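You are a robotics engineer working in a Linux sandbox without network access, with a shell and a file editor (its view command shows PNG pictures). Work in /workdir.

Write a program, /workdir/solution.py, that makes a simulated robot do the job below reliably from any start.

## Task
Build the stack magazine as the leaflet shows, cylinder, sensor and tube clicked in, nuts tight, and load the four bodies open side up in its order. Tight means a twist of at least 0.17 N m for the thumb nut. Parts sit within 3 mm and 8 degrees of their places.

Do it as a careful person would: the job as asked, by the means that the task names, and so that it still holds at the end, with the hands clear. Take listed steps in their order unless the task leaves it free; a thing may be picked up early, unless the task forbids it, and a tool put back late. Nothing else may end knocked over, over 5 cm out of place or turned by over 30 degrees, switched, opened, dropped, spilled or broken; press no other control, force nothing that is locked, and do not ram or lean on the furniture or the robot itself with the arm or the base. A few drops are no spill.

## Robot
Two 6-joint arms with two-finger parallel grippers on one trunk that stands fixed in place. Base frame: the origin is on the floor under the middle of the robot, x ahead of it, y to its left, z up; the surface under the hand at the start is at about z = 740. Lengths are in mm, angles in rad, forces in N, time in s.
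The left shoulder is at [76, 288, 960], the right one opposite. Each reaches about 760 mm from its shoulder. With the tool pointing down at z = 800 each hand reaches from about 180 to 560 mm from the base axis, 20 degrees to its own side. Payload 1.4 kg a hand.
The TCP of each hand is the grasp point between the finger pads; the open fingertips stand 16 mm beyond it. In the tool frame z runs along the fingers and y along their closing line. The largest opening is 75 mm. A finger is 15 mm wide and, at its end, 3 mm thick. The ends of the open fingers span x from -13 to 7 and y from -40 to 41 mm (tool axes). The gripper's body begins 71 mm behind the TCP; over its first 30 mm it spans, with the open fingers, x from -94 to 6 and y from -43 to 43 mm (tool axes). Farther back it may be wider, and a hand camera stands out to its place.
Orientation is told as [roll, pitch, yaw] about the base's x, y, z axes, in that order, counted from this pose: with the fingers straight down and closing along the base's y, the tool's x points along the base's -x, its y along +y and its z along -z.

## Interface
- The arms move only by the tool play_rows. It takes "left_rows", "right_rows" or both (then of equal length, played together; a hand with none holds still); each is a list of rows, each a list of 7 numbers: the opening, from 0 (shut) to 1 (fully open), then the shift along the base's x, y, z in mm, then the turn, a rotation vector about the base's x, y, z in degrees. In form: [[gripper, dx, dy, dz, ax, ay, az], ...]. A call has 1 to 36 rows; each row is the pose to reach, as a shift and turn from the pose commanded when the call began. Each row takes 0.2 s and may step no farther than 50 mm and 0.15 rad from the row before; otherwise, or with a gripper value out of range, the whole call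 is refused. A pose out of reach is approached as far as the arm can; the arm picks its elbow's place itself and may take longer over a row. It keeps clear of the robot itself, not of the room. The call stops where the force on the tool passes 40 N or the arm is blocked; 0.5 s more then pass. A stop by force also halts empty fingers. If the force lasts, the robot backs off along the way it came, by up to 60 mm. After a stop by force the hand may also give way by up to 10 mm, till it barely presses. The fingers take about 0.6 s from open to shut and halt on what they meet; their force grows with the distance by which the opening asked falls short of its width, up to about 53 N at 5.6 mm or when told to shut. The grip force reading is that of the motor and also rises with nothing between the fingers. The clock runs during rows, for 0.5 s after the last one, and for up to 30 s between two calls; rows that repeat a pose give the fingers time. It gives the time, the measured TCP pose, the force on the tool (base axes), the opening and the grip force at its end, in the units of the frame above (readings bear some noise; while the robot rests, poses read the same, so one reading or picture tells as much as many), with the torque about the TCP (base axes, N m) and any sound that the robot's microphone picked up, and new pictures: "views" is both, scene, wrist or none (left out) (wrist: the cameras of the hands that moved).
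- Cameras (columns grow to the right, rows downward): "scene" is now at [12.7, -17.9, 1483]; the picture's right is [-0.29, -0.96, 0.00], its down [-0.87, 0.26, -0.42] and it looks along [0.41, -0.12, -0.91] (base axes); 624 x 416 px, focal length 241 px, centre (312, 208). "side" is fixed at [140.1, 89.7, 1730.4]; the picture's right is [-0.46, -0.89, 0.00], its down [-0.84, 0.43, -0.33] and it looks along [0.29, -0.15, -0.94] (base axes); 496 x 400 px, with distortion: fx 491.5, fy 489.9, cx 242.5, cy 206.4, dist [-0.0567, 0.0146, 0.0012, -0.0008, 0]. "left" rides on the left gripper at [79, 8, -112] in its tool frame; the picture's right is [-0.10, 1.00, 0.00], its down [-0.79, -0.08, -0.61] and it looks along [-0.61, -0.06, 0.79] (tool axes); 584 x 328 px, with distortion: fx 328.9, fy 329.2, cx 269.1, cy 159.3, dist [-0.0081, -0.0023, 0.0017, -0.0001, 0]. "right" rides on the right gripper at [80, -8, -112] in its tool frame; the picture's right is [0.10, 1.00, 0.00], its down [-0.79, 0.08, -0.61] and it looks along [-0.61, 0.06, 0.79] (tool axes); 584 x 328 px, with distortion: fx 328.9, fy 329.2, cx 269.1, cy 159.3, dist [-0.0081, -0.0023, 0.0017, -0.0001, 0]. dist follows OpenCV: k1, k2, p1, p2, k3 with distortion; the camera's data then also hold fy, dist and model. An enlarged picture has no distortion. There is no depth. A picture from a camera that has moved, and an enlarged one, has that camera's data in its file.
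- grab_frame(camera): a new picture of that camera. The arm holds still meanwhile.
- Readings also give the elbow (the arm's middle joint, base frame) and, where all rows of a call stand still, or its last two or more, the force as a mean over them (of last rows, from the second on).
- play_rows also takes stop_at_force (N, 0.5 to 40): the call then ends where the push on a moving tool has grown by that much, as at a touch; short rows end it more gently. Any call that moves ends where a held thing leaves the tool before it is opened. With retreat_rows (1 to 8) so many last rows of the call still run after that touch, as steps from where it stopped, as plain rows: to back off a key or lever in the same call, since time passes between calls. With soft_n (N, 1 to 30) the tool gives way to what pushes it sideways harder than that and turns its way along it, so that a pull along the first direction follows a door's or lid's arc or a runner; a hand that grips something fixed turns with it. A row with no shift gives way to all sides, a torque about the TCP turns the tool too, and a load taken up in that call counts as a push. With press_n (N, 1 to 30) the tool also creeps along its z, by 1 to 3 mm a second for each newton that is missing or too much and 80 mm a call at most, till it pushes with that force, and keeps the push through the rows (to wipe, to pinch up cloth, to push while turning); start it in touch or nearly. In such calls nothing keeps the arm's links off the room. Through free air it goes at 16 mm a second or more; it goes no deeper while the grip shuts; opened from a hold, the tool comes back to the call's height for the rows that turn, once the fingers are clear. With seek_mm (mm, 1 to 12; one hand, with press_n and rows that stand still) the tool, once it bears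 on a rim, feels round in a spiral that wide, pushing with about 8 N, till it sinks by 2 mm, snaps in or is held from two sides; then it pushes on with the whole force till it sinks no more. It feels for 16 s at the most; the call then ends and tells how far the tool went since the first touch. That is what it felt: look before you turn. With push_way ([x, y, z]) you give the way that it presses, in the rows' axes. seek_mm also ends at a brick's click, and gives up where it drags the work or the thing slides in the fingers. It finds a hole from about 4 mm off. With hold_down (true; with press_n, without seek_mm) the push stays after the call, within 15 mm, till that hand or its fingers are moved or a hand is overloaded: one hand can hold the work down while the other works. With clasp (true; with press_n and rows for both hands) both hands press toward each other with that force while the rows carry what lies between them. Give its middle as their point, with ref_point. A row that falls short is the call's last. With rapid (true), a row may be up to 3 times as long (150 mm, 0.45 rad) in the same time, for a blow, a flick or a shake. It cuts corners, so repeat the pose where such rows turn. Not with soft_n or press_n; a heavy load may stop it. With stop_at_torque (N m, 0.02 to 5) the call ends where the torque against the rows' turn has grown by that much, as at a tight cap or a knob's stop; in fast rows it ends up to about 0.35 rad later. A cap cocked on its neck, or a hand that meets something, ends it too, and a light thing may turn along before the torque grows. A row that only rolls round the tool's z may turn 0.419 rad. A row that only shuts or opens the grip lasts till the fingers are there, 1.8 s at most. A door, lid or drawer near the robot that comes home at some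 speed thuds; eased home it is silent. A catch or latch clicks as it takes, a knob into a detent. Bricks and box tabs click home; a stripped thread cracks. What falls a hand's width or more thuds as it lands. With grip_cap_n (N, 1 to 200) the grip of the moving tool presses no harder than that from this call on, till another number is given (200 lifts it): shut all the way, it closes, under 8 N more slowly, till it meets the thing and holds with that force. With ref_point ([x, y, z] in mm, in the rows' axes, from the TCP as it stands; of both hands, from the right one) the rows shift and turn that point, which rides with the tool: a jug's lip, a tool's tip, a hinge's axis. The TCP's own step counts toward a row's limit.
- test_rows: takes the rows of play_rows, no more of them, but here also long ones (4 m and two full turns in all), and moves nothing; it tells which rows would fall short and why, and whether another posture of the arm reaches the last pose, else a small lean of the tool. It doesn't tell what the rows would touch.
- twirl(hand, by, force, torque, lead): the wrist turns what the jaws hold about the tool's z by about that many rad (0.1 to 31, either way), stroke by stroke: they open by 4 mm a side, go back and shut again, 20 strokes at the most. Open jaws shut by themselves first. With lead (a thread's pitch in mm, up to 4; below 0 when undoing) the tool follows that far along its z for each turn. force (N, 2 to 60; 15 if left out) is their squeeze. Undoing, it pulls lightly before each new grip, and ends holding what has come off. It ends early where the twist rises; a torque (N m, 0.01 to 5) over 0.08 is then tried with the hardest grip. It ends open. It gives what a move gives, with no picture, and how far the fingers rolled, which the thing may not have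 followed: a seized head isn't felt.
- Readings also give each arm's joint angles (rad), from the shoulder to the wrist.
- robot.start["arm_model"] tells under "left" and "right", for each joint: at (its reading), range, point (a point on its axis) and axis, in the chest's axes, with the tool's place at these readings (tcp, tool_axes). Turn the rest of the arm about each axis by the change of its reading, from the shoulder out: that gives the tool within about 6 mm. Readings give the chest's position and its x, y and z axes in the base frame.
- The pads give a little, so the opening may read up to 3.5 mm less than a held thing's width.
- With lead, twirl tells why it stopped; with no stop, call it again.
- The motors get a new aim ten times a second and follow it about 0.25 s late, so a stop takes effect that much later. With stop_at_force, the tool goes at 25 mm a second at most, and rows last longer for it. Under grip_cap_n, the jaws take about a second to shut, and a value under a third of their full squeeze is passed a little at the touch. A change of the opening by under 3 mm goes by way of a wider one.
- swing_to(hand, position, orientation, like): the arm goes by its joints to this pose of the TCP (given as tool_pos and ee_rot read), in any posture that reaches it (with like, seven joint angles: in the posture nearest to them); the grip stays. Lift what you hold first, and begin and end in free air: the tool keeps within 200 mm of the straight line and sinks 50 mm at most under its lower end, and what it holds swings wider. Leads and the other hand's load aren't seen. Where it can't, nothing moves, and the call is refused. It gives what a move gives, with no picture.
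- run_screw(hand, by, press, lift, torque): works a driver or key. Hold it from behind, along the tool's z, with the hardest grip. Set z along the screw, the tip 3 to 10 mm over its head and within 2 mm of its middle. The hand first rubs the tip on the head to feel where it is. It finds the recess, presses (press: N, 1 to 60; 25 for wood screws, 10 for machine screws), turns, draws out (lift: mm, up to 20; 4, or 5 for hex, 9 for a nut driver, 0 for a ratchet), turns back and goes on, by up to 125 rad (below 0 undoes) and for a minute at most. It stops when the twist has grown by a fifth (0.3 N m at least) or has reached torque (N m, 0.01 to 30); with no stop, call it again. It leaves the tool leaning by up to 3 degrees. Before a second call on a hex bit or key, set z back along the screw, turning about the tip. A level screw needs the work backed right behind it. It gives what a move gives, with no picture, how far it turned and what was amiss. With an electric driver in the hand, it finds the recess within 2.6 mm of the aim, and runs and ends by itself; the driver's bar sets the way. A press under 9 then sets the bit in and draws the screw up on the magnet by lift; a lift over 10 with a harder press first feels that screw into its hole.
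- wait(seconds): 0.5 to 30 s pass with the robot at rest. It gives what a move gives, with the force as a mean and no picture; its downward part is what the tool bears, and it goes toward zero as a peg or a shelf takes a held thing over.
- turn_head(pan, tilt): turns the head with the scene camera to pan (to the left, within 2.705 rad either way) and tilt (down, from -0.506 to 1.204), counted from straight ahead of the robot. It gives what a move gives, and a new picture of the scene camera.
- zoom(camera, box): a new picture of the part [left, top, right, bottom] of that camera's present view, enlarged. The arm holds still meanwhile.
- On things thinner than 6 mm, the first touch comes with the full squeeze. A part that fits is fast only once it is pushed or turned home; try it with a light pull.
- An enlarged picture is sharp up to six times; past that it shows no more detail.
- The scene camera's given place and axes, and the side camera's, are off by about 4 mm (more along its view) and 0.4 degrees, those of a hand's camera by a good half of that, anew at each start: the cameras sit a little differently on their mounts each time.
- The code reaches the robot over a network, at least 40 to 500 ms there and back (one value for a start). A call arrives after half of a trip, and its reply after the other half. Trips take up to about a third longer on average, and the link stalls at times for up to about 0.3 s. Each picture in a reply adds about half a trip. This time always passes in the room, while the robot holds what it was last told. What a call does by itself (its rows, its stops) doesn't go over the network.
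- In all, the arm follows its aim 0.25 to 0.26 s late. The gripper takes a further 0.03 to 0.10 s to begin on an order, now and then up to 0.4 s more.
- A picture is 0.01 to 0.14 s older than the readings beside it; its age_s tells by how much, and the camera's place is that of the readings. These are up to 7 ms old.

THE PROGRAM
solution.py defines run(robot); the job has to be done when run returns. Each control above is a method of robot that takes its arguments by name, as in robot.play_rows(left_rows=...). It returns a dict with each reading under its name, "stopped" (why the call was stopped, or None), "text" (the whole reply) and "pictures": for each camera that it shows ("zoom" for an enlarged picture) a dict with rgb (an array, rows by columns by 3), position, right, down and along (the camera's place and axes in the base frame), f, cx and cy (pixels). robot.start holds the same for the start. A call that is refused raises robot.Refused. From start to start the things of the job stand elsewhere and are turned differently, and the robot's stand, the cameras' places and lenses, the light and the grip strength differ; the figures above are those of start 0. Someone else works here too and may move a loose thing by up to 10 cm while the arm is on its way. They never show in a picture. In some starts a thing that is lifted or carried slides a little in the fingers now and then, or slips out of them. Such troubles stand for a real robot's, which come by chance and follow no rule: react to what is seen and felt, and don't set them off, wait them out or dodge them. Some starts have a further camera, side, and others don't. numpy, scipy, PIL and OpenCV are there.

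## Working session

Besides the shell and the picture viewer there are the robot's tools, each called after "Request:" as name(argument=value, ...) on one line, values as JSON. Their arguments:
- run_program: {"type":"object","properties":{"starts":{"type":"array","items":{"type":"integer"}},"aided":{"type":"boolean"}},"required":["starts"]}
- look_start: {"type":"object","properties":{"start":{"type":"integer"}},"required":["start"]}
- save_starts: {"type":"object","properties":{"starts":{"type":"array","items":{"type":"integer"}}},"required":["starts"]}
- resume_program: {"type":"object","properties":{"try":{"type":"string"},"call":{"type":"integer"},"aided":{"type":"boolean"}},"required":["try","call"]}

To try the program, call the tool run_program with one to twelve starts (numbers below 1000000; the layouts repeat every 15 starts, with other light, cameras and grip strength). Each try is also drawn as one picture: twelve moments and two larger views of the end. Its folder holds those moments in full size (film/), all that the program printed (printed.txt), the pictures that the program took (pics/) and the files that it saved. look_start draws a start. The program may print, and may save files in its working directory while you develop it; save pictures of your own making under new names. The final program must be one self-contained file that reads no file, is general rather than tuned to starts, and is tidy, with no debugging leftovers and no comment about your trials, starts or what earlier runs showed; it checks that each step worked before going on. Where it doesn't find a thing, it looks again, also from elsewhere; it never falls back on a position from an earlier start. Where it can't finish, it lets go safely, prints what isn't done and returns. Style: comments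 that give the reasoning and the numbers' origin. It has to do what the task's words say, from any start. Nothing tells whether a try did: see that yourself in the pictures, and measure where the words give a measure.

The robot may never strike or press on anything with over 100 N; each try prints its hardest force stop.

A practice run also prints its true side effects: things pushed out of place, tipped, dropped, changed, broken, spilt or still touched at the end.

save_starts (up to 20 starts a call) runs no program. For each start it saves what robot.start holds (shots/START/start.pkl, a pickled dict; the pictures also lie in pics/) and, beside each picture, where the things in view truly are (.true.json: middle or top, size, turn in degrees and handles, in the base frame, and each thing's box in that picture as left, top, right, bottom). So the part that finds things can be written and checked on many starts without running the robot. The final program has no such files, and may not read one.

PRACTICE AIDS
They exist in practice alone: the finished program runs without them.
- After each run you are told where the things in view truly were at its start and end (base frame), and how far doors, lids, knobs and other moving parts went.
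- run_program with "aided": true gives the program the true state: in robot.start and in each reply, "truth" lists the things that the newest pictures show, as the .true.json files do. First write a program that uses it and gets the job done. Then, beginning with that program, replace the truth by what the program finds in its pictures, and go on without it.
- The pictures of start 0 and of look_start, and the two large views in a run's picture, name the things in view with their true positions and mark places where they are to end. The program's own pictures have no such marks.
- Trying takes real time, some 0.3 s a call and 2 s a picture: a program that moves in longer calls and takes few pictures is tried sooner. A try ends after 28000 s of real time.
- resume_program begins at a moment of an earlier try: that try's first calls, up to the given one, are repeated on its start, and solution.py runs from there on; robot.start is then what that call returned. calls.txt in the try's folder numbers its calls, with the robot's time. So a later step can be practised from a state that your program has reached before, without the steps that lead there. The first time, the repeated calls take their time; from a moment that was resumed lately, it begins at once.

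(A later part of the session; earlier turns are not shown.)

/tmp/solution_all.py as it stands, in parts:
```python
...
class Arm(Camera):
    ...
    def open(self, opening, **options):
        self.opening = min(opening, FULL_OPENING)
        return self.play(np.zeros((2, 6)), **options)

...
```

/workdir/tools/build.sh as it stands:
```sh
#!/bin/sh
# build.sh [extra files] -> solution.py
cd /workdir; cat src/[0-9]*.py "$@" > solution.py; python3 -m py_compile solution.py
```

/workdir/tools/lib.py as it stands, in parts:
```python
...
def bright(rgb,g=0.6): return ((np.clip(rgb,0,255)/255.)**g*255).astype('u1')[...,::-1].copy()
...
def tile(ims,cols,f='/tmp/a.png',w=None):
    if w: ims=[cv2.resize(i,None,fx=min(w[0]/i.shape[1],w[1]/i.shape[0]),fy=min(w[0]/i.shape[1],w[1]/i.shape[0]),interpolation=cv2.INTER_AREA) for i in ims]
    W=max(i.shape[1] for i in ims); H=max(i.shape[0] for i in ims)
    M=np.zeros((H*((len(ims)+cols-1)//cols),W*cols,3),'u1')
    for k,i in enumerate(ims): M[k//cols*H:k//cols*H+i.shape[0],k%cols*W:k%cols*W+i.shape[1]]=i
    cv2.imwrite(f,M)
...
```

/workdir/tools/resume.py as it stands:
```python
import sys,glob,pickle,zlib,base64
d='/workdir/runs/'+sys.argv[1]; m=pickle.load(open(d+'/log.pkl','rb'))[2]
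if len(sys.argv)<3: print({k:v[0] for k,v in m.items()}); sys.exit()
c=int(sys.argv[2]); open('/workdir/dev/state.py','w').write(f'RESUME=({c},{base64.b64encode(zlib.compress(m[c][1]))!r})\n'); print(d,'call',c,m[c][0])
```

```bash
cd /workdir; export OMP_NUM_THREADS=1; (timeout 500 python3 tools/simplan.py 0 1 2 3 4 5 6 7 > /tmp/p1.txt 2>&1 &  timeout 500 python3 tools/simplan.py 8 9 10 11 12 13 14 > /tmp/p2.txt 2>&1; wait); cat /tmp/p1.txt /tmp/p2.txt | cut -c1-520
```

```text
0 aside cylind:r5(4.1) | aside bridge:l0(3.7) | drag base:r20(8.2) to [468.  14.] -59 | drag base:l0(6.1) to [420. -11.] -31 | pusher:l10(0.8) | cylind:r10(0.8) | sensor:l10(0.8) | bridge:l0(0.2) | nut:r0(0.5) | [27, 7] | nut:r0(0.3) | [27, 27] | tube:r0(0.3) | purple:r5(0.5) | yellow:r0(0.5) | teal b:r0(0.3) | purple:r0(0.3) [71s] path max 682 sum 15658 zmax 989 slack 0.040
1 aside bridge:r0(4.1) | aside sensor:l5(4.5) | drag base:l0(5.9) to [384.  91.] 58 | pusher:l0(0.2) | cylind:l5(0.3) | sensor:r0(0.6) | bridge:r0(0.4) | nut:l0(0.3) | [27, 27] | nut:l0(0.3) | [27, 27] | tube:r0(0.3) | purple:r5(0.3) | yellow:r10(0.6) | teal b:r10(0.6) | purple:r5(0.4) [36s] path max 640 sum 14094 zmax 985 slack 0.079
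2 aside teal b:r0(3.9) | aside purple:r0(4.1) | drag base:r0(5.5) to [403. -56.] 50 | pusher:r0(0.4) | cylind:l5(0.5) | sensor:l10(0.8) | bridge:l10(0.9) | nut:l0(0.3) | [27, 27] | nut:r0(0.3) | [0, 27] | tube:r0(0.3) | purple:r0(0.2) | yellow:r5(0.3) | teal b:r5(0.3) | purple:r0(0.3) [60s] path max 520 sum 12238 zmax 986 slack 0.080
3 aside bridge:r5(4.3) | drag base:l0(9.6) to [483.  52.] -48 | drag base:l0(7.5) to [430.  21.] -25 | pusher:l0(0.3) | cylind:l25(1.9) | sensor:l5(0.6) | bridge:r10(0.6) | nut:l0(0.2) | [27, 2] | nut:l0(0.3) | [27, 27] | tube:r10(0.8) | purple:r10(0.7) | yellow:r5(0.4) | teal b:r5(0.4) | purple:r5(0.4) [37s] path max 631 sum 13478 zmax 1004 slack 0.073
4 aside bridge:l10(5.2) | aside nut:l10(4.8) | aside cylind:l5(6.7) | drag base:l5(21.1) to [495.  48.] -89 | drag base:l0(19.6) to [432.  85.] -83 | STOP pusher:l45(8.9) | pusher:l15(1.1) | cylind:l5(0.7) | STOP sensor:l40(7.3) | sensor:l5(0.7) | bridge:l10(0.8) | nut:l0(0.2) | [27, 0] | nut:l0(0.2) | [27, 3] | tube:r25(1.6) | purple:l25(1.9) | yellow:l0(0.4) | teal b:r35(3.1) | purple:r30(2.1) [32s] path max 722 sum 16223 zmax 1007 slack 0.048
5 aside bridge:r0(4.2) | aside nut:l0(3.8) | drag base:r5(10.3) to [434.  26.] -58 | drag base:r5(8.5) to [385.   0.] -30 | pusher:l0(0.3) | STOP cylind:l25(9.9) | cylind:l10(0.8) | sensor:l0(0.3) | bridge:r0(0.3) | nut:l0(0.2) | [27, 10] | nut:r0(0.2) | [27, 27] | tube:r0(0.3) | purple:r5(0.4) | yellow:r0(0.3) | teal b:r0(0.3) | purple:r0(0.3) [65s] path max 636 sum 15253 zmax 1009 slack 0.068
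6 aside bridge:l0(4.6) | aside pusher:l20(6.7) | aside sensor:l25(6.2) | drag base:l15(23.9) to [526.  39.] -81 | drag base:l20(26.9) to [505.  95.] -31 | drag base:l0(20.4) to [490.  79.] -18 | pusher:l20(1.4) | STOP cylind:l20(9.7) | cylind:l15(1.3) | sensor:l0(0.2) | bridge:l0(0.4) | STOP nut:r0(3.9) | nut:l0(0.4) | [27, 0] | nut:r0(0.9) | [27, 7] | STOP tube:r35(6.4) | tube:l0(0.4) | purple:r25(1.8) | yellow:r30(2.2) | teal b:r30(2.2) | purple:r25(1.9) [38s] path max 663 sum 19006 zmax 1026 slack 0.029
7 aside bridge:r0(4.0) | aside cylind:l0(4.5) | drag base:l0(7.6) to [379.  -8.] -49 | pusher:l0(0.3) | cylind:l10(0.8) | sensor:l5(0.4) | bridge:r0(0.3) | nut:r0(0.4) | [27, 9] | nut:r0(0.5) | [27, 27] | tube:r0(0.4) | purple:r5(0.4) | yellow:r0(0.4) | teal b:r0(0.3) | STOP purple:r40(6.4) | purple:r0(0.3) [54s] path max 600 sum 13379 zmax 1018 slack 0.069
8 aside bridge:l0(4.5) | drag base:l0(7.7) to [423.   4.] -53 | pusher:l10(0.8) | cylind:l15(1.1) | sensor:l0(0.3) | bridge:l0(0.3) | nut:l0(0.4) | [27, 1] | nut:r0(0.2) | [27, 27] | tube:r0(0.3) | purple:r15(0.7) | yellow:r5(0.5) | teal b:r5(0.9) | purple:r5(0.6) [33s] path max 598 sum 12823 zmax 999 slack 0.060
9 aside bridge:l5(4.6) | aside pusher:l10(5.7) | aside sensor:l10(6.1) | drag base:l20(29.4) to [544.  89.] -76 | drag base:l0(19.7) to [492.  65.] -36 | pusher:l10(0.8) | cylind:l20(1.7) | sensor:l10(0.7) | bridge:l0(0.3) | STOP nut:r0(4.2) | nut:l0(0.3) | [27, 0] | nut:r0(0.5) | [27, 8] | tube:r20(1.6) | purple:r25(2.0) | yellow:r35(4.2) | teal b:l20(1.3) | purple:r25(1.8) [30s] path max 660 sum 16427 zmax 991 slack 0.042
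10 aside bridge:r0(4.3) | aside yellow:l0(4.2) | drag base:l0(10.0) to [425.  24.] -41 | pusher:l0(0.3) | STOP cylind:l10(4.5) | cylind:r5(0.6) | sensor:l0(0.2) | bridge:r10(0.7) | nut:l0(0.2) | [27, 0] | nut:r0(0.2) | [27, 27] | tube:l0(0.3) | purple:r15(0.8) | yellow:l5(0.3) | teal b:r5(0.6) | purple:r10(0.8) [55s] path max 655 sum 18249 zmax 989 slack 0.046
11 aside purple:r0(3.7) | aside bridge:l0(4.3) | aside yellow:r0(3.9) | aside purple:r0(4.2) | aside teal b:r5(4.4) | drag base:l0(14.3) to [490.  63.] 81 | drag base:l5(12.9) to [389.  14.] 78 | pusher:l0(0.5) | STOP cylind:l20(5.1) | cylind:l0(0.2) | sensor:l0(0.6) | bridge:l0(0.5) | nut:r0(0.2) | [27, 27] | STOP nut:r30(5.9) | nut:r0(0.5) | [6, 27] | tube:r0(0.2) | purple:r0(0.3) | yellow:r5(0.3) | teal b:r5(0.4) | purple:r0(0.3) [62s] path max 603 sum 17761 zmax 1025 slack 0.028
12 aside bridge:l0(4.0) | aside cylind:r30(10.7) | drag base:l5(6.4) to [421.  -7.] -30 | pusher:l0(0.3) | cylind:r5(0.9) | sensor:l5(0.5) | bridge:l0(0.3) | nut:l0(0.4) | [27, 6] | nut:r0(0.2) | [27, 27] | tube:r10(0.8) | purple:r5(0.5) | yellow:r0(0.3) | teal b:r0(0.3) | purple:r0(0.3) [60s] path max 640 sum 15641 zmax 1012 slack 0.048
13 aside bridge:r0(3.9) | aside tube:r0(4.2) | aside cylind:l0(3.9) | aside nut:l0(4.0) | aside sensor:r0(4.1) | drag base:r20(8.9) to [495.  23.] 65 | drag base:l0(7.0) to [428.  30.] 47 | pusher:l0(0.5) | cylind:l0(0.4) | sensor:r0(0.2) | bridge:r0(0.3) | nut:l0(0.2) | [27, 27] | nut:r0(0.3) | [5, 27] | tube:r0(0.4) | purple:r5(0.7) | yellow:r10(0.5) | teal b:r10(0.5) | purple:r30(2.1) [68s] path max 666 sum 17134 zmax 1007 slack 0.081
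14 aside nut:r0(3.7) | aside bridge:r0(4.3) | aside sensor:r0(4.3) | drag base:r0(5.0) to [381.  32.] 70 | pusher:l0(0.3) | cylind:l5(0.4) | sensor:r0(0.5) | bridge:r0(0.3) | nut:r0(0.2) | [27, 27] | nut:r0(0.3) | [10, 27] | tube:r0(0.3) | purple:r0(0.3) | yellow:r5(0.4) | teal b:r5(0.3) | purple:r0(0.3) [50s] path max 668 sum 14453 zmax 991 slack 0.088
```

```bash
cd /workdir; rm -rf /tmp/src_0530; cp -r src /tmp/src_0530; tools/build.sh dev/shim.py dev/trace.py
```

```text
(no output)
```

Request:
run_program(starts=[105,106,107,108,109,110,111,112,113,114,115,117], aided=false)

```text
start 105: the program ran to its end; ended at 1332 s after 387 calls; force stops 0; side effects: none; picture: runs/058_start105/film.png
truly, at the start (base frame, mm): magazine base middle [515.0, 23.0, 771.0], turned -102.0 degrees; pusher block middle [536.0, 229.0, 751.0], turned -124.0 degrees; tube bridge middle [356.0, 146.0, 747.0], turned 164.0 degrees; wide-bore cylinder body middle [357.0, -107.0, 752.0], turned -95.0 degrees; wide-bore cylinder body middle [270.0, -98.0, 752.0], turned 69.0 degrees; wide-bore cylinder body middle [352.0, -302.0, 752.0], turned -130.0 degrees; wide-bore cylinder body middle [330.0, -193.0, 752.0], turned 10.0 degrees; feed cylinder middle [336.0, 17.0, 756.0], turned 29.0 degrees; light sensor middle [256.0, 142.0, 761.0], turned -49.0 degrees; thumb nut middle [527.0, -346.0, 746.0], turned -159.0 degrees; thumb nut middle [491.0, -295.0, 746.0], turned 17.0 degrees; stack tube middle [521.0, -224.0, 782.0], turned 147.0 degrees
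truly, at the end (base frame, mm): magazine base middle [420.0, 4.0, 771.0], turned -63.0 degrees; pusher block middle [423.0, 1.0, 763.0], turned -63.0 degrees; tube bridge middle [400.0, 44.0, 785.0], turned -63.0 degrees; wide-bore cylinder body middle [400.0, 44.0, 764.0], turned -91.0 degrees; wide-bore cylinder body middle [400.0, 43.0, 789.0], turned 72.0 degrees; wide-bore cylinder body middle [399.0, 44.0, 814.0], turned -131.0 degrees; wide-bore cylinder body middle [400.0, 45.0, 839.0], turned 97.0 degrees; feed cylinder middle [449.0, -53.0, 774.0], turned -63.0 degrees; light sensor middle [417.0, 112.0, 769.0], turned -63.0 degrees; thumb nut middle [348.0, 18.0, 798.0], turned -125.0 degrees; thumb nut middle [451.0, 70.0, 798.0], turned -134.0 degrees; stack tube middle [400.0, 44.0, 824.0], turned 30.0 degrees
The stack magazine is built and loaded.
calls 387 t 1331.5

start 106: the program ran to its end; ended at 1359 s after 389 calls; force stops 0; side effects: none; picture: runs/058_start106/film.png
truly, at the start (base frame, mm): magazine base middle [501.0, 109.0, 771.0], turned 85.0 degrees; pusher block middle [329.0, 312.0, 751.0], turned 146.0 degrees; tube bridge middle [305.0, 72.0, 747.0], turned -5.0 degrees; wide-bore cylinder body middle [498.0, -380.0, 752.0], turned -73.0 degrees; wide-bore cylinder body middle [323.0, -239.0, 752.0], turned 119.0 degrees; wide-bore cylinder body middle [390.0, -364.0, 752.0], turned -37.0 degrees; wide-bore cylinder body middle [367.0, -158.0, 752.0], turned -22.0 degrees; feed cylinder middle [464.0, 302.0, 756.0], turned -22.0 degrees; light sensor middle [381.0, 206.0, 761.0], turned 57.0 degrees; thumb nut middle [315.0, 228.0, 746.0], turned -33.0 degrees; thumb nut middle [315.0, -47.0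, 746.0], turned 121.0 degrees; stack tube middle [449.0, -138.0, 782.0], turned 127.0 degrees
truly, at the end (base frame, mm): magazine base middle [419.0, 82.0, 771.0], turned 57.0 degrees; pusher block middle [421.0, 86.0, 763.0], turned 57.0 degrees; tube bridge middle [396.0, 45.0, 785.0], turned 58.0 degrees; wide-bore cylinder body middle [395.0, 45.0, 839.0], turned 1.0 degrees; wide-bore cylinder body middle [395.0, 45.0, 789.0], turned 92.0 degrees; wide-bore cylinder body middle [396.0, 44.0, 814.0], turned 98.0 degrees; wide-bore cylinder body middle [396.0, 45.0, 764.0], turned 67.0 degrees; feed cylinder middle [454.0, 137.0, 774.0], turned 57.0 degrees; light sensor middle [328.0, 24.0, 769.0], turned 57.0 degrees; thumb nut middle [346.0, 76.0, 798.0], turned -66.0 degrees; thumb nut middle [444.0, 13.0, 798.0], turned -129.0 degrees; stack tube middle [396.0, 45.0, 824.0], turned 132.0 degrees
Trouble: the pusher isn't where it was expected.
Trouble: the sensor isn't where it was expected.
The stack magazine is built and loaded.
calls 389 t 1359.1

start 107: the program ran to its end; ended at 1274 s after 352 calls; force stops 0; side effects: none; picture: runs/058_start107/film.png
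truly, at the start (base frame, mm): magazine base middle [476.0, -64.0, 771.0], turned 94.0 degrees; pusher block middle [301.0, 61.0, 751.0], turned 3.0 degrees; tube bridge middle [449.0, 173.0, 747.0], turned 168.0 degrees; wide-bore cylinder body middle [451.0, -368.0, 752.0], turned -108.0 degrees; wide-bore cylinder body middle [377.0, -374.0, 752.0], turned -164.0 degrees; wide-bore cylinder body middle [305.0, -147.0, 752.0], turned 4.0 degrees; wide-bore cylinder body middle [344.0, -60.0, 752.0], turned 126.0 degrees; feed cylinder middle [405.0, 299.0, 756.0], turned 6.0 degrees; light sensor middle [535.0, 162.0, 761.0], turned 40.0 degrees; thumb nut middle [347.0, 121.0, 746.0], turned 13.0 degrees; thumb nut middle [471.0, -308.0, 746.0], turned -86.0 degrees; stack tube middle [540.0, -262.0, 782.0], turned 141.0 degrees
truly, at the end (base frame, mm): magazine base middle [443.0, -76.0, 771.0], turned 78.0 degrees; pusher block middle [445.0, -72.0, 763.0], turned 77.0 degrees; tube bridge middle [434.0, -120.0, 785.0], turned -103.0 degrees; wide-bore cylinder body middle [435.0, -119.0, 764.0], turned 145.0 degrees; wide-bore cylinder body middle [434.0, -120.0, 789.0], turned -150.0 degrees; wide-bore cylinder body middle [434.0, -120.0, 814.0], turned -4.0 degrees; wide-bore cylinder body middle [434.0, -120.0, 839.0], turned -29.0 degrees; feed cylinder middle [457.0, -13.0, 774.0], turned 78.0 degrees; light sensor middle [377.0, -162.0, 769.0], turned 78.0 degrees; thumb nut middle [490.0, -132.0, 798.0], turned 151.0 degrees; thumb nut middle [377.0, -108.0, 798.0], turned 76.0 degrees; stack tube middle [434.0, -120.0, 824.0], turned 145.0 degrees
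The stack magazine is built and loaded.
calls 352 t 1273.6

start 108: the program ran to its end; ended at 1566 s after 447 calls; force stops 0; side effects: none; picture: runs/058_start108/film.png
truly, at the start (base frame, mm): magazine base middle [558.0, 58.0, 771.0], turned -73.0 degrees; pusher block middle [428.0, 302.0, 751.0], turned 119.0 degrees; tube bridge middle [362.0, 70.0, 747.0], turned -2.0 degrees; wide-bore cylinder body middle [335.0, -218.0, 752.0], turned 103.0 degrees; wide-bore cylinder body middle [494.0, -128.0, 752.0], turned 21.0 degrees; wide-bore cylinder body middle [456.0, -201.0, 752.0], turned 65.0 degrees; wide-bore cylinder body middle [430.0, -127.0, 752.0], turned -84.0 degrees; feed cylinder middle [653.0, 314.0, 756.0], turned -4.0 degrees; light sensor middle [570.0, 231.0, 761.0], turned 19.0 degrees; thumb nut middle [410.0, 223.0, 746.0], turned 154.0 degrees; thumb nut middle [310.0, 191.0, 746.0], turned 10.0 degrees; stack tube middle [571.0, -147.0, 782.0], turned 3.0 degrees
truly, at the end (base frame, mm): magazine base middle [467.0, 11.0, 771.0], turned -39.0 degrees; pusher block middle [470.0, 8.0, 763.0], turned -39.0 degrees; tube bridge middle [432.0, 39.0, 785.0], turned -39.0 degrees; wide-bore cylinder body middle [433.0, 41.0, 839.0], turned -158.0 degrees; wide-bore cylinder body middle [432.0, 39.0, 789.0], turned 40.0 degrees; wide-bore cylinder body middle [433.0, 40.0, 814.0], turned -83.0 degrees; wide-bore cylinder body middle [432.0, 38.0, 764.0], turned -70.0 degrees; feed cylinder middle [517.0, -30.0, 774.0], turned -40.0 degrees; light sensor middle [420.0, 108.0, 769.0], turned -38.0 degrees; thumb nut middle [469.0, 84.0, 798.0], turned 80.0 degrees; thumb nut middle [396.0, -6.0,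 798.0], turned -96.0 degrees; stack tube middle [432.0, 39.0, 824.0], turned 28.0 degrees
The stack magazine is built and loaded.
calls 447 t 1565.7

start 109: the program ran to its end; ended at 1614 s after 470 calls; force stops 1, the hardest at 53 N; side effects: none; picture: runs/058_start109/film.png
truly, at the start (base frame, mm): magazine base middle [571.0, -11.0, 771.0], turned -99.0 degrees; pusher block middle [719.0, 284.0, 751.0], turned -75.0 degrees; tube bridge middle [427.0, 42.0, 747.0], turned 10.0 degrees; wide-bore cylinder body middle [426.0, -154.0, 752.0], turned 1.0 degrees; wide-bore cylinder body middle [369.0, -83.0, 752.0], turned 146.0 degrees; wide-bore cylinder body middle [667.0, -191.0, 752.0], turned 147.0 degrees; wide-bore cylinder body middle [423.0, -225.0, 752.0], turned 133.0 degrees; feed cylinder middle [494.0, 232.0, 756.0], turned 174.0 degrees; light sensor middle [681.0, 152.0, 761.0], turned 77.0 degrees; thumb nut middle [430.0, -101.0, 746.0], turned 86.0 degrees; thumb nut middle [449.0, 308.0, 746.0], turned 156.0 degrees; stack tube middle [534.0, -330.0, 782.0], turned 79.0 degrees
truly, at the end (base frame, mm): magazine base middle [448.0, 67.0, 771.0], turned -74.0 degrees; pusher block middle [449.0, 63.0, 763.0], turned -73.0 degrees; tube bridge middle [435.0, 110.0, 785.0], turned 107.0 degrees; wide-bore cylinder body middle [436.0, 111.0, 764.0], turned 47.0 degrees; wide-bore cylinder body middle [435.0, 110.0, 789.0], turned -146.0 degrees; wide-bore cylinder body middle [435.0, 111.0, 814.0], turned 77.0 degrees; wide-bore cylinder body middle [434.0, 111.0, 839.0], turned 119.0 degrees; feed cylinder middle [466.0, 5.0, 774.0], turned -74.0 degrees; light sensor middle [465.0, 174.0, 769.0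], turned -74.0 degrees; thumb nut middle [380.0, 94.0, 798.0], turned -96.0 degrees; thumb nut middle [491.0, 126.0, 798.0], turned 89.0 degrees; stack tube middle [435.0, 110.0, 825.0], turned -24.0 degrees
Trouble: the bridge has slipped out of the fingers.
Trouble: the right arm was held up (stopped in row 7 (right hand): the force on the tool passed its limit at 53 N (the readings are from after the stop); the commanded pose is now the measured one).
The stack magazine is built and loaded.
calls 470 t 1614.1

start 110: the program ran to its end; ended at 1310 s after 394 calls; force stops 0; side effects: none; picture: runs/058_start110/film.png
truly, at the start (base frame, mm): magazine base middle [515.0, 18.0, 771.0], turned -88.0 degrees; pusher block middle [347.0, 268.0, 751.0], turned 59.0 degrees; tube bridge middle [309.0, 27.0, 747.0], turned -11.0 degrees; wide-bore cylinder body middle [505.0, -369.0, 752.0], turned 139.0 degrees; wide-bore cylinder body middle [329.0, -386.0, 752.0], turned 41.0 degrees; wide-bore cylinder body middle [424.0, -153.0, 752.0], turned -69.0 degrees; wide-bore cylinder body middle [505.0, -266.0, 752.0], turned 11.0 degrees; feed cylinder middle [603.0, 260.0, 756.0], turned 95.0 degrees; light sensor middle [288.0, 151.0, 761.0], turned -16.0 degrees; thumb nut middle [381.0, -265.0, 746.0], turned 63.0 degrees; thumb nut middle [395.0, 64.0, 746.0], turned -142.0 degrees; stack tube middle [322.0, -105.0, 782.0], turned -15.0 degrees
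truly, at the end (base frame, mm): magazine base middle [424.0, 2.0, 771.0], turned -52.0 degrees; pusher block middle [427.0, -1.0, 763.0], turned -52.0 degrees; tube bridge middle [396.0, 37.0, 785.0], turned -52.0 degrees; wide-bore cylinder body middle [397.0, 37.0, 839.0], turned -164.0 degrees; wide-bore cylinder body middle [397.0, 37.0, 789.0], turned -83.0 degrees; wide-bore cylinder body middle [397.0, 37.0, 814.0], turned 133.0 degrees; wide-bore cylinder body middle [397.0, 37.0, 764.0], turned 60.0 degrees; feed cylinder middle [464.0, -49.0, 774.0], turned -52.0 degrees; light sensor middle [400.0, 107.0, 769.0], turned -52.0 degrees; thumb nut middle [351.0, 1.0, 798.0], turned -160.0 degrees; thumb nut middle [442.0, 73.0, 798.0], turned 5.0 degrees; stack tube middle [396.0, 37.0, 824.0], turned 163.0 degrees
Trouble: the nut isn't where it was expected.
The stack magazine is built and loaded.
calls 394 t 1310.3

start 111: the program ran to its end; ended at 1350 s after 424 calls; force stops 0; side effects: none; picture: runs/058_start111/film.png
truly, at the start (base frame, mm): magazine base middle [608.0, -7.0, 771.0], turned -89.0 degrees; pusher block middle [503.0, 174.0, 751.0], turned 61.0 degrees; tube bridge middle [412.0, 28.0, 747.0], turned -46.0 degrees; wide-bore cylinder body middle [464.0, -165.0, 752.0], turned -47.0 degrees; wide-bore cylinder body middle [486.0, -371.0, 752.0], turned -115.0 degrees; wide-bore cylinder body middle [508.0, -291.0, 752.0], turned 143.0 degrees; wide-bore cylinder body middle [545.0, -210.0, 752.0], turned -161.0 degrees; feed cylinder middle [527.0, 351.0, 756.0], turned -8.0 degrees; light sensor middle [621.0, 155.0, 761.0], turned -16.0 degrees; thumb nut middle [396.0, -246.0, 746.0], turned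 -49.0 degrees; thumb nut middle [577.0, -295.0, 746.0], turned -159.0 degrees; stack tube middle [672.0, -229.0, 782.0], turned 50.0 degrees
truly, at the end (base frame, mm): magazine base middle [430.0, 65.0, 771.0], turned -80.0 degrees; pusher block middle [430.0, 61.0, 763.0], turned -80.0 degrees; tube bridge middle [423.0, 109.0, 785.0], turned 100.0 degrees; wide-bore cylinder body middle [423.0, 108.0, 764.0], turned -43.0 degrees; wide-bore cylinder body middle [423.0, 109.0, 790.0], turned 3.0 degrees; wide-bore cylinder body middle [422.0, 110.0, 815.0], turned -151.0 degrees; wide-bore cylinder body middle [422.0, 109.0, 840.0], turned -78.0 degrees; feed cylinder middle [441.0, 2.0, 774.0], turned -80.0 degrees; light sensor middle [458.0, 170.0, 769.0], turned -80.0 degrees; thumb nut middle [479.0, 120.0, 798.0], turned 108.0 degrees; thumb nut middle [365.0, 100.0, 798.0], turned -141.0 degrees; stack tube middle [423.0, 109.0, 824.0], turned 85.0 degrees
Trouble: the purple body isn't where it was expected.
The stack magazine is built and loaded.
calls 424 t 1349.6

start 112: the program ran to its end; ended at 1530 s after 414 calls; force stops 0; side effects: none; picture: runs/058_start112/film.png
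truly, at the start (base frame, mm): magazine base middle [472.0, -5.0, 771.0], turned -84.0 degrees; pusher block middle [337.0, 282.0, 751.0], turned 82.0 degrees; tube bridge middle [281.0, 45.0, 747.0], turned -49.0 degrees; wide-bore cylinder body middle [422.0, -245.0, 752.0], turned 74.0 degrees; wide-bore cylinder body middle [532.0, -193.0, 752.0], turned 179.0 degrees; wide-bore cylinder body middle [447.0, -178.0, 752.0], turned -72.0 degrees; wide-bore cylinder body middle [650.0, -271.0, 752.0], turned -1.0 degrees; feed cylinder middle [401.0, 197.0, 756.0], turned 84.0 degrees; light sensor middle [313.0, 196.0, 761.0], turned -105.0 degrees; thumb nut middle [566.0, -360.0, 746.0], turned 115.0 degrees; thumb nut middle [347.0, -146.0, 746.0], turned -7.0 degrees; stack tube middle [270.0, -157.0, 782.0], turned 9.0 degrees; magazine leaflet middle [709.0, 17.0, 873.0], turned -92.0 degrees
truly, at the end (base frame, mm): magazine base middle [388.0, 0.0, 771.0], turned -49.0 degrees; pusher block middle [391.0, -3.0, 763.0], turned -50.0 degrees; tube bridge middle [360.0, 34.0, 785.0], turned -50.0 degrees; wide-bore cylinder body middle [360.0, 34.0, 764.0], turned 7.0 degrees; wide-bore cylinder body middle [361.0, 34.0, 790.0], turned 4.0 degrees; wide-bore cylinder body middle [359.0, 33.0, 815.0], turned 142.0 degrees; wide-bore cylinder body middle [361.0, 35.0, 840.0], turned -40.0 degrees; feed cylinder middle [431.0, -49.0, 774.0], turned -50.0 degrees; light sensor middle [360.0, 104.0, 769.0], turned -49.0 degrees; thumb nut middle [315.0, -4.0, 798.0], turned 43.0 degrees; thumb nut middle [403.0, 72.0, 798.0], turned 64.0 degrees; stack tube middle [360.0, 34.0, 824.0], turned 29.0 degrees
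Trouble: the bridge has slipped out of the fingers.
The stack magazine is built and loaded.
calls 414 t 1529.3

start 113: the program ran to its end; ended at 1462 s after 381 calls; force stops 0; side effects: none; picture: runs/058_start113/film.png
truly, at the start (base frame, mm): magazine base middle [531.0, -1.0, 771.0], turned -96.0 degrees; pusher block middle [555.0, 301.0, 751.0], turned 76.0 degrees; tube bridge middle [378.0, 60.0, 747.0], turned -6.0 degrees; wide-bore cylinder body middle [546.0, -245.0, 752.0], turned -42.0 degrees; wide-bore cylinder body middle [353.0, -229.0, 752.0], turned -151.0 degrees; wide-bore cylinder body middle [587.0, -354.0, 752.0], turned 146.0 degrees; wide-bore cylinder body middle [440.0, -381.0, 752.0], turned -162.0 degrees; feed cylinder middle [407.0, 188.0, 756.0], turned 19.0 degrees; light sensor middle [296.0, 232.0, 761.0], turned -31.0 degrees; thumb nut middle [275.0, 9.0, 746.0], turned -63.0 degrees; thumb nut middle [360.0, -409.0, 746.0], turned 133.0 degrees; stack tube middle [455.0, -224.0, 782.0], turned 7.0 degrees
truly, at the end (base frame, mm): magazine base middle [424.0, -46.0, 771.0], turned -42.0 degrees; pusher block middle [427.0, -49.0, 763.0], turned -42.0 degrees; tube bridge middle [391.0, -17.0, 785.0], turned 139.0 degrees; wide-bore cylinder body middle [390.0, -16.0, 839.0], turned -15.0 degrees; wide-bore cylinder body middle [392.0, -17.0, 789.0], turned -100.0 degrees; wide-bore cylinder body middle [391.0, -18.0, 814.0], turned 178.0 degrees; wide-bore cylinder body middle [391.0, -17.0, 764.0], turned -148.0 degrees; feed cylinder middle [472.0, -89.0, 774.0], turned -42.0 degrees; light sensor middle [382.0, 54.0, 769.0], turned -42.0 degrees; thumb nut middle [352.0, -59.0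, 798.0], turned -96.0 degrees; thumb nut middle [430.0, 27.0, 798.0], turned 115.0 degrees; stack tube middle [391.0, -17.0, 824.0], turned 42.0 degrees
The stack magazine is built and loaded.
calls 381 t 1461.3

start 114: the program ran to its end; ended at 1616 s after 457 calls; force stops 0; side effects: none; picture: runs/058_start114/film.png
truly, at the start (base frame, mm): magazine base middle [633.0, 49.0, 771.0], turned -85.0 degrees; pusher block middle [480.0, 141.0, 751.0], turned -119.0 degrees; tube bridge middle [432.0, 22.0, 747.0], turned -134.0 degrees; wide-bore cylinder body middle [514.0, -218.0, 752.0], turned -138.0 degrees; wide-bore cylinder body middle [677.0, -159.0, 752.0], turned 76.0 degrees; wide-bore cylinder body middle [417.0, -124.0, 752.0], turned -90.0 degrees; wide-bore cylinder body middle [443.0, -351.0, 752.0], turned 81.0 degrees; feed cylinder middle [626.0, 265.0, 756.0], turned -9.0 degrees; light sensor middle [541.0, 245.0, 761.0], turned 28.0 degrees; thumb nut middle [381.0, -219.0, 746.0], turned -29.0 degrees; thumb nut middle [472.0, -156.0, 746.0], turned -3.0 degrees; stack tube middle [592.0, -146.0, 782.0], turned 140.0 degrees
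truly, at the end (base frame, mm): magazine base middle [464.0, -23.0, 771.0], turned -11.0 degrees; pusher block middle [468.0, -24.0, 763.0], turned -11.0 degrees; tube bridge middle [420.0, -14.0, 785.0], turned 169.0 degrees; wide-bore cylinder body middle [421.0, -14.0, 839.0], turned 52.0 degrees; wide-bore cylinder body middle [421.0, -14.0, 789.0], turned 61.0 degrees; wide-bore cylinder body middle [420.0, -14.0, 814.0], turned -43.0 degrees; wide-bore cylinder body middle [421.0, -15.0, 764.0], turned -62.0 degrees; feed cylinder middle [528.0, -35.0, 774.0], turned -11.0 degrees; light sensor middle [377.0, 41.0, 769.0], turned -11.0 degrees; thumb nut middle [431.0, 43.0, 798.0], turned 22.0 degrees; thumb nut middle [409.0, -71.0, 798.0], turned -16.0 degrees; stack tube middle [420.0, -14.0, 824.0], turned 160.0 degrees
Trouble: the pusher has slipped out of the fingers.
Trouble: the pusher isn't where it was expected.
The stack magazine is built and loaded.
calls 457 t 1615.5

start 115: the program ran to its end; ended at 1446 s after 401 calls; force stops 0; side effects: none; picture: runs/058_start115/film.png
truly, at the start (base frame, mm): magazine base middle [505.0, 43.0, 771.0], turned -87.0 degrees; pusher block middle [327.0, 236.0, 751.0], turned 49.0 degrees; tube bridge middle [330.0, 114.0, 747.0], turned -120.0 degrees; wide-bore cylinder body middle [472.0, -156.0, 752.0], turned -154.0 degrees; wide-bore cylinder body middle [372.0, 6.0, 752.0], turned -113.0 degrees; wide-bore cylinder body middle [398.0, -154.0, 752.0], turned 5.0 degrees; wide-bore cylinder body middle [586.0, -264.0, 752.0], turned 53.0 degrees; feed cylinder middle [566.0, 324.0, 756.0], turned -171.0 degrees; light sensor middle [464.0, 239.0, 761.0], turned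 -150.0 degrees; thumb nut middle [389.0, 202.0, 746.0], turned 66.0 degrees; thumb nut middle [371.0, -347.0, 746.0], turned -19.0 degrees; stack tube middle [277.0, -14.0, 782.0], turned -116.0 degrees
truly, at the end (base frame, mm): magazine base middle [430.0, 27.0, 771.0], turned -55.0 degrees; pusher block middle [432.0, 24.0, 763.0], turned -55.0 degrees; tube bridge middle [405.0, 64.0, 785.0], turned -56.0 degrees; wide-bore cylinder body middle [406.0, 63.0, 764.0], turned -125.0 degrees; wide-bore cylinder body middle [405.0, 63.0, 789.0], turned 18.0 degrees; wide-bore cylinder body middle [405.0, 63.0, 814.0], turned -146.0 degrees; wide-bore cylinder body middle [405.0, 64.0, 839.0], turned 111.0 degrees; feed cylinder middle [466.0, -26.0, 774.0], turned -55.0 degrees; light sensor middle [412.0, 134.0, 769.0], turned -55.0 degrees; thumb nut middle [452.0, 97.0, 798.0], turned 173.0 degrees; thumb nut middle [356.0, 32.0, 798.0], turned -19.0 degrees; stack tube middle [405.0, 64.0, 824.0], turned -85.0 degrees
Trouble: the tube isn't where it was expected.
The stack magazine is built and loaded.
calls 401 t 1445.4

start 117: the program ran to its end; ended at 1608 s after 458 calls; force stops 0; side effects: none; picture: runs/058_start117/film.png
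truly, at the start (base frame, mm): magazine base middle [483.0, 30.0, 771.0], turned -85.0 degrees; pusher block middle [423.0, 243.0, 751.0], turned 59.0 degrees; tube bridge middle [338.0, 41.0, 747.0], turned -1.0 degrees; wide-bore cylinder body middle [431.0, -196.0, 752.0], turned -133.0 degrees; wide-bore cylinder body middle [383.0, -368.0, 752.0], turned -110.0 degrees; wide-bore cylinder body middle [497.0, -297.0, 752.0], turned -51.0 degrees; wide-bore cylinder body middle [347.0, -207.0, 752.0], turned 20.0 degrees; feed cylinder middle [597.0, -8.0, 756.0], turned -87.0 degrees; light sensor middle [297.0, -66.0, 761.0], turned 60.0 degrees; thumb nut middle [270.0, 43.0, 746.0], turned 175.0 degrees; thumb nut middle [363.0, -293.0, 746.0], turned -108.0 degrees; stack tube middle [580.0, -178.0, 782.0], turned -159.0 degrees
truly, at the end (base frame, mm): magazine base middle [435.0, -25.0, 771.0], turned -49.0 degrees; pusher block middle [437.0, -29.0, 763.0], turned -49.0 degrees; tube bridge middle [406.0, 9.0, 785.0], turned -49.0 degrees; wide-bore cylinder body middle [406.0, 9.0, 764.0], turned -139.0 degrees; wide-bore cylinder body middle [406.0, 9.0, 789.0], turned 119.0 degrees; wide-bore cylinder body middle [406.0, 8.0, 814.0], turned -20.0 degrees; wide-bore cylinder body middle [406.0, 8.0, 839.0], turned 18.0 degrees; feed cylinder middle [477.0, -74.0, 774.0], turned -49.0 degrees; light sensor middle [406.0, 79.0, 769.0], turned -49.0 degrees; thumb nut middle [449.0, 47.0, 798.0], turned -46.0 degrees; thumb nut middle [361.0, -29.0, 798.0], turned 115.0 degrees; stack tube middle [406.0, 9.0, 824.0], turned -130.0 degrees
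Trouble: the bridge isn't where it was expected.
Trouble: the purple body hasn't dropped to its place.
The stack magazine is built and loaded.
calls 458 t 1607.8
```

```bash
cd /workdir; for s in 105 106 107 108 109 110 111 112 113 114 115 117; do f=runs/058_start$s/trace.txt; echo "$s snaps $(grep -c '~ snap' $f) heard: $(grep ' ~ ' $f | grep -v 'snap\|~ left \|~ right' | cut -c1-70 | tr '\n' ';' | cut -c1-200) | twist $(grep 'rows 13' $f | awk '{printf "%s ", $9}')"; done; grep -n "===== tube" -A75 runs/058_start109/trace.txt | cut -c1-230; cat runs/058_start109/printed.txt | tail -5 | cut -c1-300
```

```text
105 snaps 3 heard:  | twist 0.59 0.46 
106 snaps 3 heard:  | twist 0.66 0.66 
107 snaps 3 heard:  | twist 0.55 0.3 
108 snaps 3 heard:  | twist 0.52 0.46 
109 snaps 3 heard: [26 108s]    ~  stopped in row 8 (left hand): the held thing left the ;[407 1394s]    ~  stopped in row 7 (right hand): the force on the tool;[460 1578s]    ~ pop ; | twist 0.59 0.65 
110 snaps 3 heard:  | twist 0.5 0.6 
111 snaps 3 heard:  | twist 0.37 0.56 
112 snaps 3 heard: [23 106s]    ~  stopped in row 7 (right hand): the held thing left the; | twist 0.28 0.21 0.3 
113 snaps 3 heard:  | twist 0.49 0.6 
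114 snaps 3 heard: [34 136s]    ~  stopped in row 8 (left hand): the held thing left the ; | twist 0.24 0.32 0.17 0.27 
115 snaps 3 heard:  | twist 0.19 0.38 0.65 
117 snaps 4 heard: [361 1267s]    ~ pop ; | twist 0.33 0.51 
146:[350 1176s] ===== tube:l lean 10/10 w48 cost 0.8 from [565.  91.] to [435. 110.] -92
147-[353 1190s]     fit left tube sup 0.96 innov [-4.1 -4.2  0.5] [-0.4  0.1 -0.2]
148-[357 1204s]   took tube in 7 w 47.0 gf 53.0
149-[360 1215s]     held tube d0 sup 0.86 [-0.1  0.  -0.3] [ 0.3 -0.3  0.1] w 47.0
150-[362 1227s]     lined in 2 [ 0.   0.5 -0.5] [-0.2 -0.   0.4]
151-[365 1246s]    ~ snap 
152-[367 1250s]     eased [-3.1, 1.7, 2.7]
153-[369 1254s]   seated [-0.3 -0.2  0.8] [-0.   0.1  0. ] 0.96 
154-[369 1254s] ===== purple body:l lean 25/25 w40 cost 1.8 from [ 428. -154.] to [435. 110.] 27
155-[373 1272s]   took purple body in 4 w 38.6 gf 53.2
156-[375 1276s]     held purple body d0 sup 0.94 [-0.1 -0.1  0.2] [ 0.2 -0.4 -0.1] w 38.6
157-[377 1286s]     lined in 2 [0.  0.2 0. ] [0.3 0.1 0.2]
158-[378 1290s]     at [-0.1  0.2 -0.5] [0.2 0.2 0.2] F [-0.9, 0.7, 0.3]
159-[383 1301s]   body 0.68 [-45.45   0.51   9.77] base [448.5  67.2 740. ] yaw -72.8 tilt 0.0 
160-[385 1308s]   body 1.00 [-46.15   0.31  12.49] base [448.5  67.1 740. ] yaw -72.7 tilt 0.0 
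161-[385 1308s] ===== yellow body:l lean 5/5 w40 cost 0.5 from [371. -84.] to [435. 110.] 67
162-[389 1326s]   took yellow body in 4 w 38.9 gf 52.8
163-[391 1331s]     held yellow body d0 sup 0.91 [-0.3 -0.   0.1] [ 0.1 -0.7 -0. ] w 38.9
164-[392 1337s]     lined in 1 [-0.2 -0.2  0.1] [ 0.  -0.1  0.3]
165-[393 1342s]     at [-0.7  0.4 -1.5] [-0.2  0.4  0.3] F [0.9, -0.5, 0.2]
166-[398 1353s]   body 0.90 [-45.35  -0.45  38.95] base [448.4  66.8 740. ] yaw -72.8 tilt 0.0 
167-[398 1353s] -- stop teal body:r lean 40/40 w40 cost 8.2 from [ 670. -190.] to [ 388. -120.] 80
168-[400 1370s]     fit right teal body sup 0.23 innov [ 6.  -7.9 11.7] [-0.  -1.1 -0.4]
169-[400 1370s]     fit right teal body sup 0.97 innov [-12.9   1.9 -21.4] [-0.1  1.1 -0. ]
170-[402 1377s]     fit right teal body sup 0.12 innov [ 1.3 -1.9  0.8] [-0.  0. -0.]
171-[402 1377s]     fit right teal body sup 0.90 innov [12.6 -0.  15.8] [-0.   0.2  0. ]
172-[403 1382s]     fit right teal body sup 0.76 innov [ 2.7 -0.   3.7] [ 0.  -0.2 -6.3]
173-[406 1391s]     fit right teal body sup 0.22 innov [-0.3  0.  -0.7] [0.  0.  0.1]
174-[406 1391s]     fit right teal body sup 0.49 innov [ -6.8   0.5 -14.9] [-0.   0.   0.2]
175-[407 1394s]    ~  stopped in row 7 (right hand): the force on the tool passed its limit at 53 N (the readings are from after the stop); the commanded pose is now the measured one
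176-[407 1394s] !!!!! TROUBLE the right arm was held up (stopped in row 7 (right hand): the force on the tool passed its limit at 53 N (the readings are from after the stop); the commanded pose is now the measured one) < relocate 
177-[420 1405s]   search scene base 0.88 [449.4  66.6 740. ] yaw -72.0 tilt 0.0
178-[420 1405s]   search scene teal body 0.90 [ 669.3 -190.6  740. ] yaw 8.0 tilt 0.0
179-[420 1405s]   search scene purple body 0.83 [ 425.9 -225.4  740. ] yaw 8.0 tilt 0.0
180-[421 1420s]   search right teal body 0.82 [ 682.7 -190.3  740. ] yaw 8.0 tilt 0.0
181-[421 1420s]   search right teal body 0.84 [ 663.2 -190.   759.7] yaw 4.0 tilt 90.0
182-[421 1420s]   search right teal body 0.79 [ 681.4 -189.   764.9] yaw 0.0 tilt 180.0
183-[421 1420s]     fit right teal body sup 0.54 innov [-6.   0.7  6. ] [ 0.  -0.4  3.2]
184-[421 1420s]     fit right teal body sup 0.65 innov [-3.8  2.  -4.8] [ 3.9 -0.3  0.1]
185-[421 1420s]   inspect teal body  [ 675.3 -190.9  740. ] yaw 11.1 tilt 0.0 
186-[421 1420s] -- drag None base [447.9  66.6 740. ] yaw -73.3 tilt 0.0 
187-[421 1420s] -- stop teal body:r lean 45/45 w40 cost 9.0 from [ 675. -191.] to [ 388. -120.] 60
188-[422 1440s]     fit right teal body sup 0.97 innov [0.5 3.8 6.8] [ 0.  -0.2 -7.6]
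189-[430 1466s]   took teal body in 9 w 39.2 gf 53.1
190-[432 1470s]     held teal body d0 sup 0.98 [-0.2  0.  -0.3] [ 0.  -0.3 -0. ] w 38.9
191-[435 1476s]     fit right teal body sup 0.96 innov [ 1.2 -0.4  4.1] [-0.2 -0.2  0.1]
192-[435 1476s]   put [ 390.6 -117.9  740. ] yaw 60.2 tilt 0.0 
193-[435 1476s] ===== teal body:l lean 0/0 w40 cost 0.8 from [ 391. -118.] to [435. 110.] -73
194-[437 1489s]     fit left teal body sup 0.94 innov [-5.2  2.9  1.9] [ 0.   0.1 -0.3]
195-[440 1498s]   took teal body in 5 w 38.8 gf 53.0
196-[442 1505s]     held teal body d0 sup 0.83 [-0.4 -0.   0.1] [-0.   0.1  0. ] w 38.8
197-[442 1505s]     fit left base sup 0.71 innov [-2.2  5.2 -1.9] [ 0.1 -0.   1. ]
198-[444 1519s]     lined in 2 [-0.   0.2  0.3] [ 0.1  0.  -0.2]
199-[445 1525s]     at [-0.1 -0.8 -0.6] [-0.3  0.1  0. ] F [-2.5, 1.4, -0.6]
200-[450 1536s]   body 0.86 [-44.46  -0.59  64.17] base [449.7  67.4 740. ] yaw -73.0 tilt 0.0 
201-[450 1536s] ===== purple body:r lean 35/35 w40 cost 2.6 from [ 428. -224.] to [437. 110.] -13
202-[456 1563s]   took purple body in 6 w 38.4 gf 52.9
203-[458 1568s]     held purple body d0 sup 0.96 [-0.5 -0.  -0.1] [ 0.1 -0.4 -0.1] w 38.4
204-[459 1574s]     lined in 1 [ 0.7  0.2 -0.5] [ 0.1 -0.3 -0.1]
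205-[460 1578s]    ~ pop 
206-[460 1578s]     at [0.2 0.5 1.1] [ 0.1 -0.1 -0.2] F [-1.3, -0.1, 1.0]
207-[464 1590s]     fit right base sup 0.71 innov [-1.7 -4.1  3.6] [ 0.2  0.4 -0.5]
208-[465 1590s]   body 0.93 [-45.46  -0.15  88.92] base [449.7  66.7 740. ] yaw -73.0 tilt 0.0 
209-[469 1606s]   body 0.82 [-46.09   0.6   12.54] base [449.7  66.6 740. ] yaw -73.0 tilt 0.0 
Trouble: the bridge has slipped out of the fingers.
Trouble: the right arm was held up (stopped in row 7 (right hand): the force on the tool passed its limit at 53 N (the readings are from after the stop); the commanded pose is now the measured one).
The stack magazine is built and loaded.
calls 470 t 1614.1
```

```bash
cd /workdir; export OMP_NUM_THREADS=1; python3 tools/resume.py 058_start109 | tr ',' '\n' | tail -14 | tr '\n' ' '; sed -n 30,60p tools/lib.py; cat > /tmp/t1.py <<'E'
exec(open('/workdir/tools/lib.py').read())
s,log,m=pickle.load(open('/workdir/runs/058_start109/log.pkl','rb'))
ims=[]
for c in list(range(399,408))+[459,460]:
    n,k,r=log[c-1]
    print(c,n,len(k.get('right_rows',[])),r.get('right_tool_pos'),r.get('right_ee_rot'),r.get('right_wrist_force'),r.get('right_joint angles'))
    if 'right' in r.get('pictures',{}) and c in(400,402,403,406,459,460): ims.append(bright(cv2.imdecode(r['pictures']['right']['rgb'],1),0.8))
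tile(ims,2)
E
python3 /tmp/t1.py; grep -c "pop" runs/*/trace.txt | grep -v ":0"
```

```text
 350: 'plan tube'  369: 'plan purple body'  381: 'confirm body'  383: 'centre'  385: 'plan yellow body'  396: 'confirm body'  398: 'plan teal body'  407: 'let go'  421: 'plan teal body'  435: 'plan teal body'  448: 'confirm body'  450: 'plan purple body'  463: 'confirm body'  465: 'centre'} def truth_pose(t):
    return flat_pose(t['centre'][0],t['centre'][1],t['foot_top_z'][0],t['yaw']*DEG)
def opened(d):
    d=glob.glob(f'/workdir/runs/{int(d):03d}_*')[0] if str(d).isdigit() else '/workdir/runs/'+d
    start,log,marks=pickle.load(open(d+'/log.pkl','rb'))
    total=len(open(d+'/calls.txt').read().strip().split('\n')); off=total-len(log)
    return start,{off+1+k:e for k,e in enumerate(log)},marks
_opened=opened
def opened(d):
    start,log,marks=_opened(d)
    for n,k,r in log.values():
        for p in r.get('pictures',{}).values():
            if p['rgb'].ndim<3: p['rgb']=cv2.imdecode(p['rgb'],1)
    return start,log,marks
import io
class Stub: pass
def cell_at(start,marks,call):
    robot=Stub(); robot.start=start
    class U(pickle.Unpickler):
        def persistent_load(s,p):
            return {'robot':lambda:robot,'view':lambda:None,'reply':lambda:None,'cls':lambda:globals()[p[1]],'kind':lambda:KINDS[p[1]],'shape':lambda:KINDS[p[1]].shape}[p[0]]()
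    cell=U(io.BytesIO(marks[max(k for k in marks if k<=call)][1])).load()[0]
    for a in cell.arms: a.__dict__.setdefault('mishaps',[])
    return cell
def arm_at(cell,log,call):
    r=log[call][2]; arm=[a for a in cell.arms if a.name in r['pictures']][0]
    for a in cell.arms: a.take(r)
    arm.view=View(r['pictures'][arm.name]); arm.reading=arm.view.pose@inv(arm.given_mount); cell.belief.fade(arm.rest,0,arm.REST); return arm
def stepf(p): s=pose_step(p); return f'{s[:3].round(1)} {(s[3:]/DEG).round(1)}'
def fmt(p): return f'{p[:3,3].round(1)} yaw {yaw_of(p)/DEG:.1f} tilt {tilt_of(p)/DEG:.1f}'
def drawfit(fit,sc=2,g=0.6):
399 play_rows 0 [223.1, -400.3, 985.0] [-0.009, 0.126, -0.534] [-0.7, -0.1, -0.2] [-0.543, -0.026, 0.0, 1.861, 1.433, 1.58, -0.009]
400 play_rows 23 [670.8, -193.4, 789.7] [-0.08, -0.59, 0.206] [0.4, -0.3, 1.5] [0.192, 1.265, 0.0, 0.648, 0.635, 1.642, -0.01]
401 play_rows 5 [655.5, -193.3, 763.0] [-0.087, -0.564, 0.213] [-6.9, -1.5, 1.3] [0.201, 1.23, 0.0, 0.819, 0.531, 1.651, -0.01]
402 play_rows 15 [658.8, -191.3, 761.4] [-0.087, -0.571, 0.206] [-2.2, -0.5, 1.0] [0.202, 1.248, 0.0, 0.791, 0.532, 1.656, -0.003]
403 play_rows 15 [671.9, -190.9, 778.2] [-0.077, -0.58, 0.206] [-10.7, -2.3, 1.4] [0.195, 1.318, 0.0, 0.586, 0.658, 1.642, -0.009]
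404 play_rows 5 [667.2, -191.4, 784.9] [-0.101, -0.564, 0.115] [4.6, 0.4, -1.2] [0.213, 1.328, 0.0, 0.531, 0.73, 1.723, 0.084]
405 play_rows 15 [667.0, -190.2, 779.8] [-0.105, -0.576, 0.11] [-4.1, -1.2, 0.7] [0.216, 1.306, 0.0, 0.604, 0.67, 1.733, 0.089]
406 play_rows 10 [675.2, -188.7, 755.0] [-0.1, -0.576, 0.14] [3.6, 1.1, 0.1] [0.211, 1.429, 0.0, 0.449, 0.693, 1.71, 0.061]
407 play_rows 15 [678.3, -186.5, 787.0] [-0.077, -0.647, 0.136] [0.5, -0.9, 5.6] [0.209, 1.251, 0.0, 0.71, 0.538, 1.691, 0.058]
459 play_rows 15 [445.6, 93.5, 888.3] [-0.063, -0.491, 0.909] [1.1, 0.1, 1.0] [0.806, 0.88, 0.0, 0.96, 0.806, 1.585, -0.091]
460 play_rows 14 [445.6, 93.4, 876.3] [-0.058, -0.492, 0.905] [-1.3, -0.1, 1.0] [0.806, 0.881, 0.0, 1.007, 0.757, 1.58, -0.089]
runs/036_start57/trace.txt:1
runs/043_start61/trace.txt:1
runs/048_start70/trace.txt:1
runs/049_start70/trace.txt:1
runs/050_start70/trace.txt:1
runs/052_start83/trace.txt:4
runs/052_start87/trace.txt:1
runs/052_start89/trace.txt:2
runs/052_start90/trace.txt:1
runs/054_start101/trace.txt:1
runs/054_start104/trace.txt:1
runs/054_start97/trace.txt:1
runs/054_start99/trace.txt:1
runs/058_start109/trace.txt:1
runs/058_start117/trace.txt:1
```

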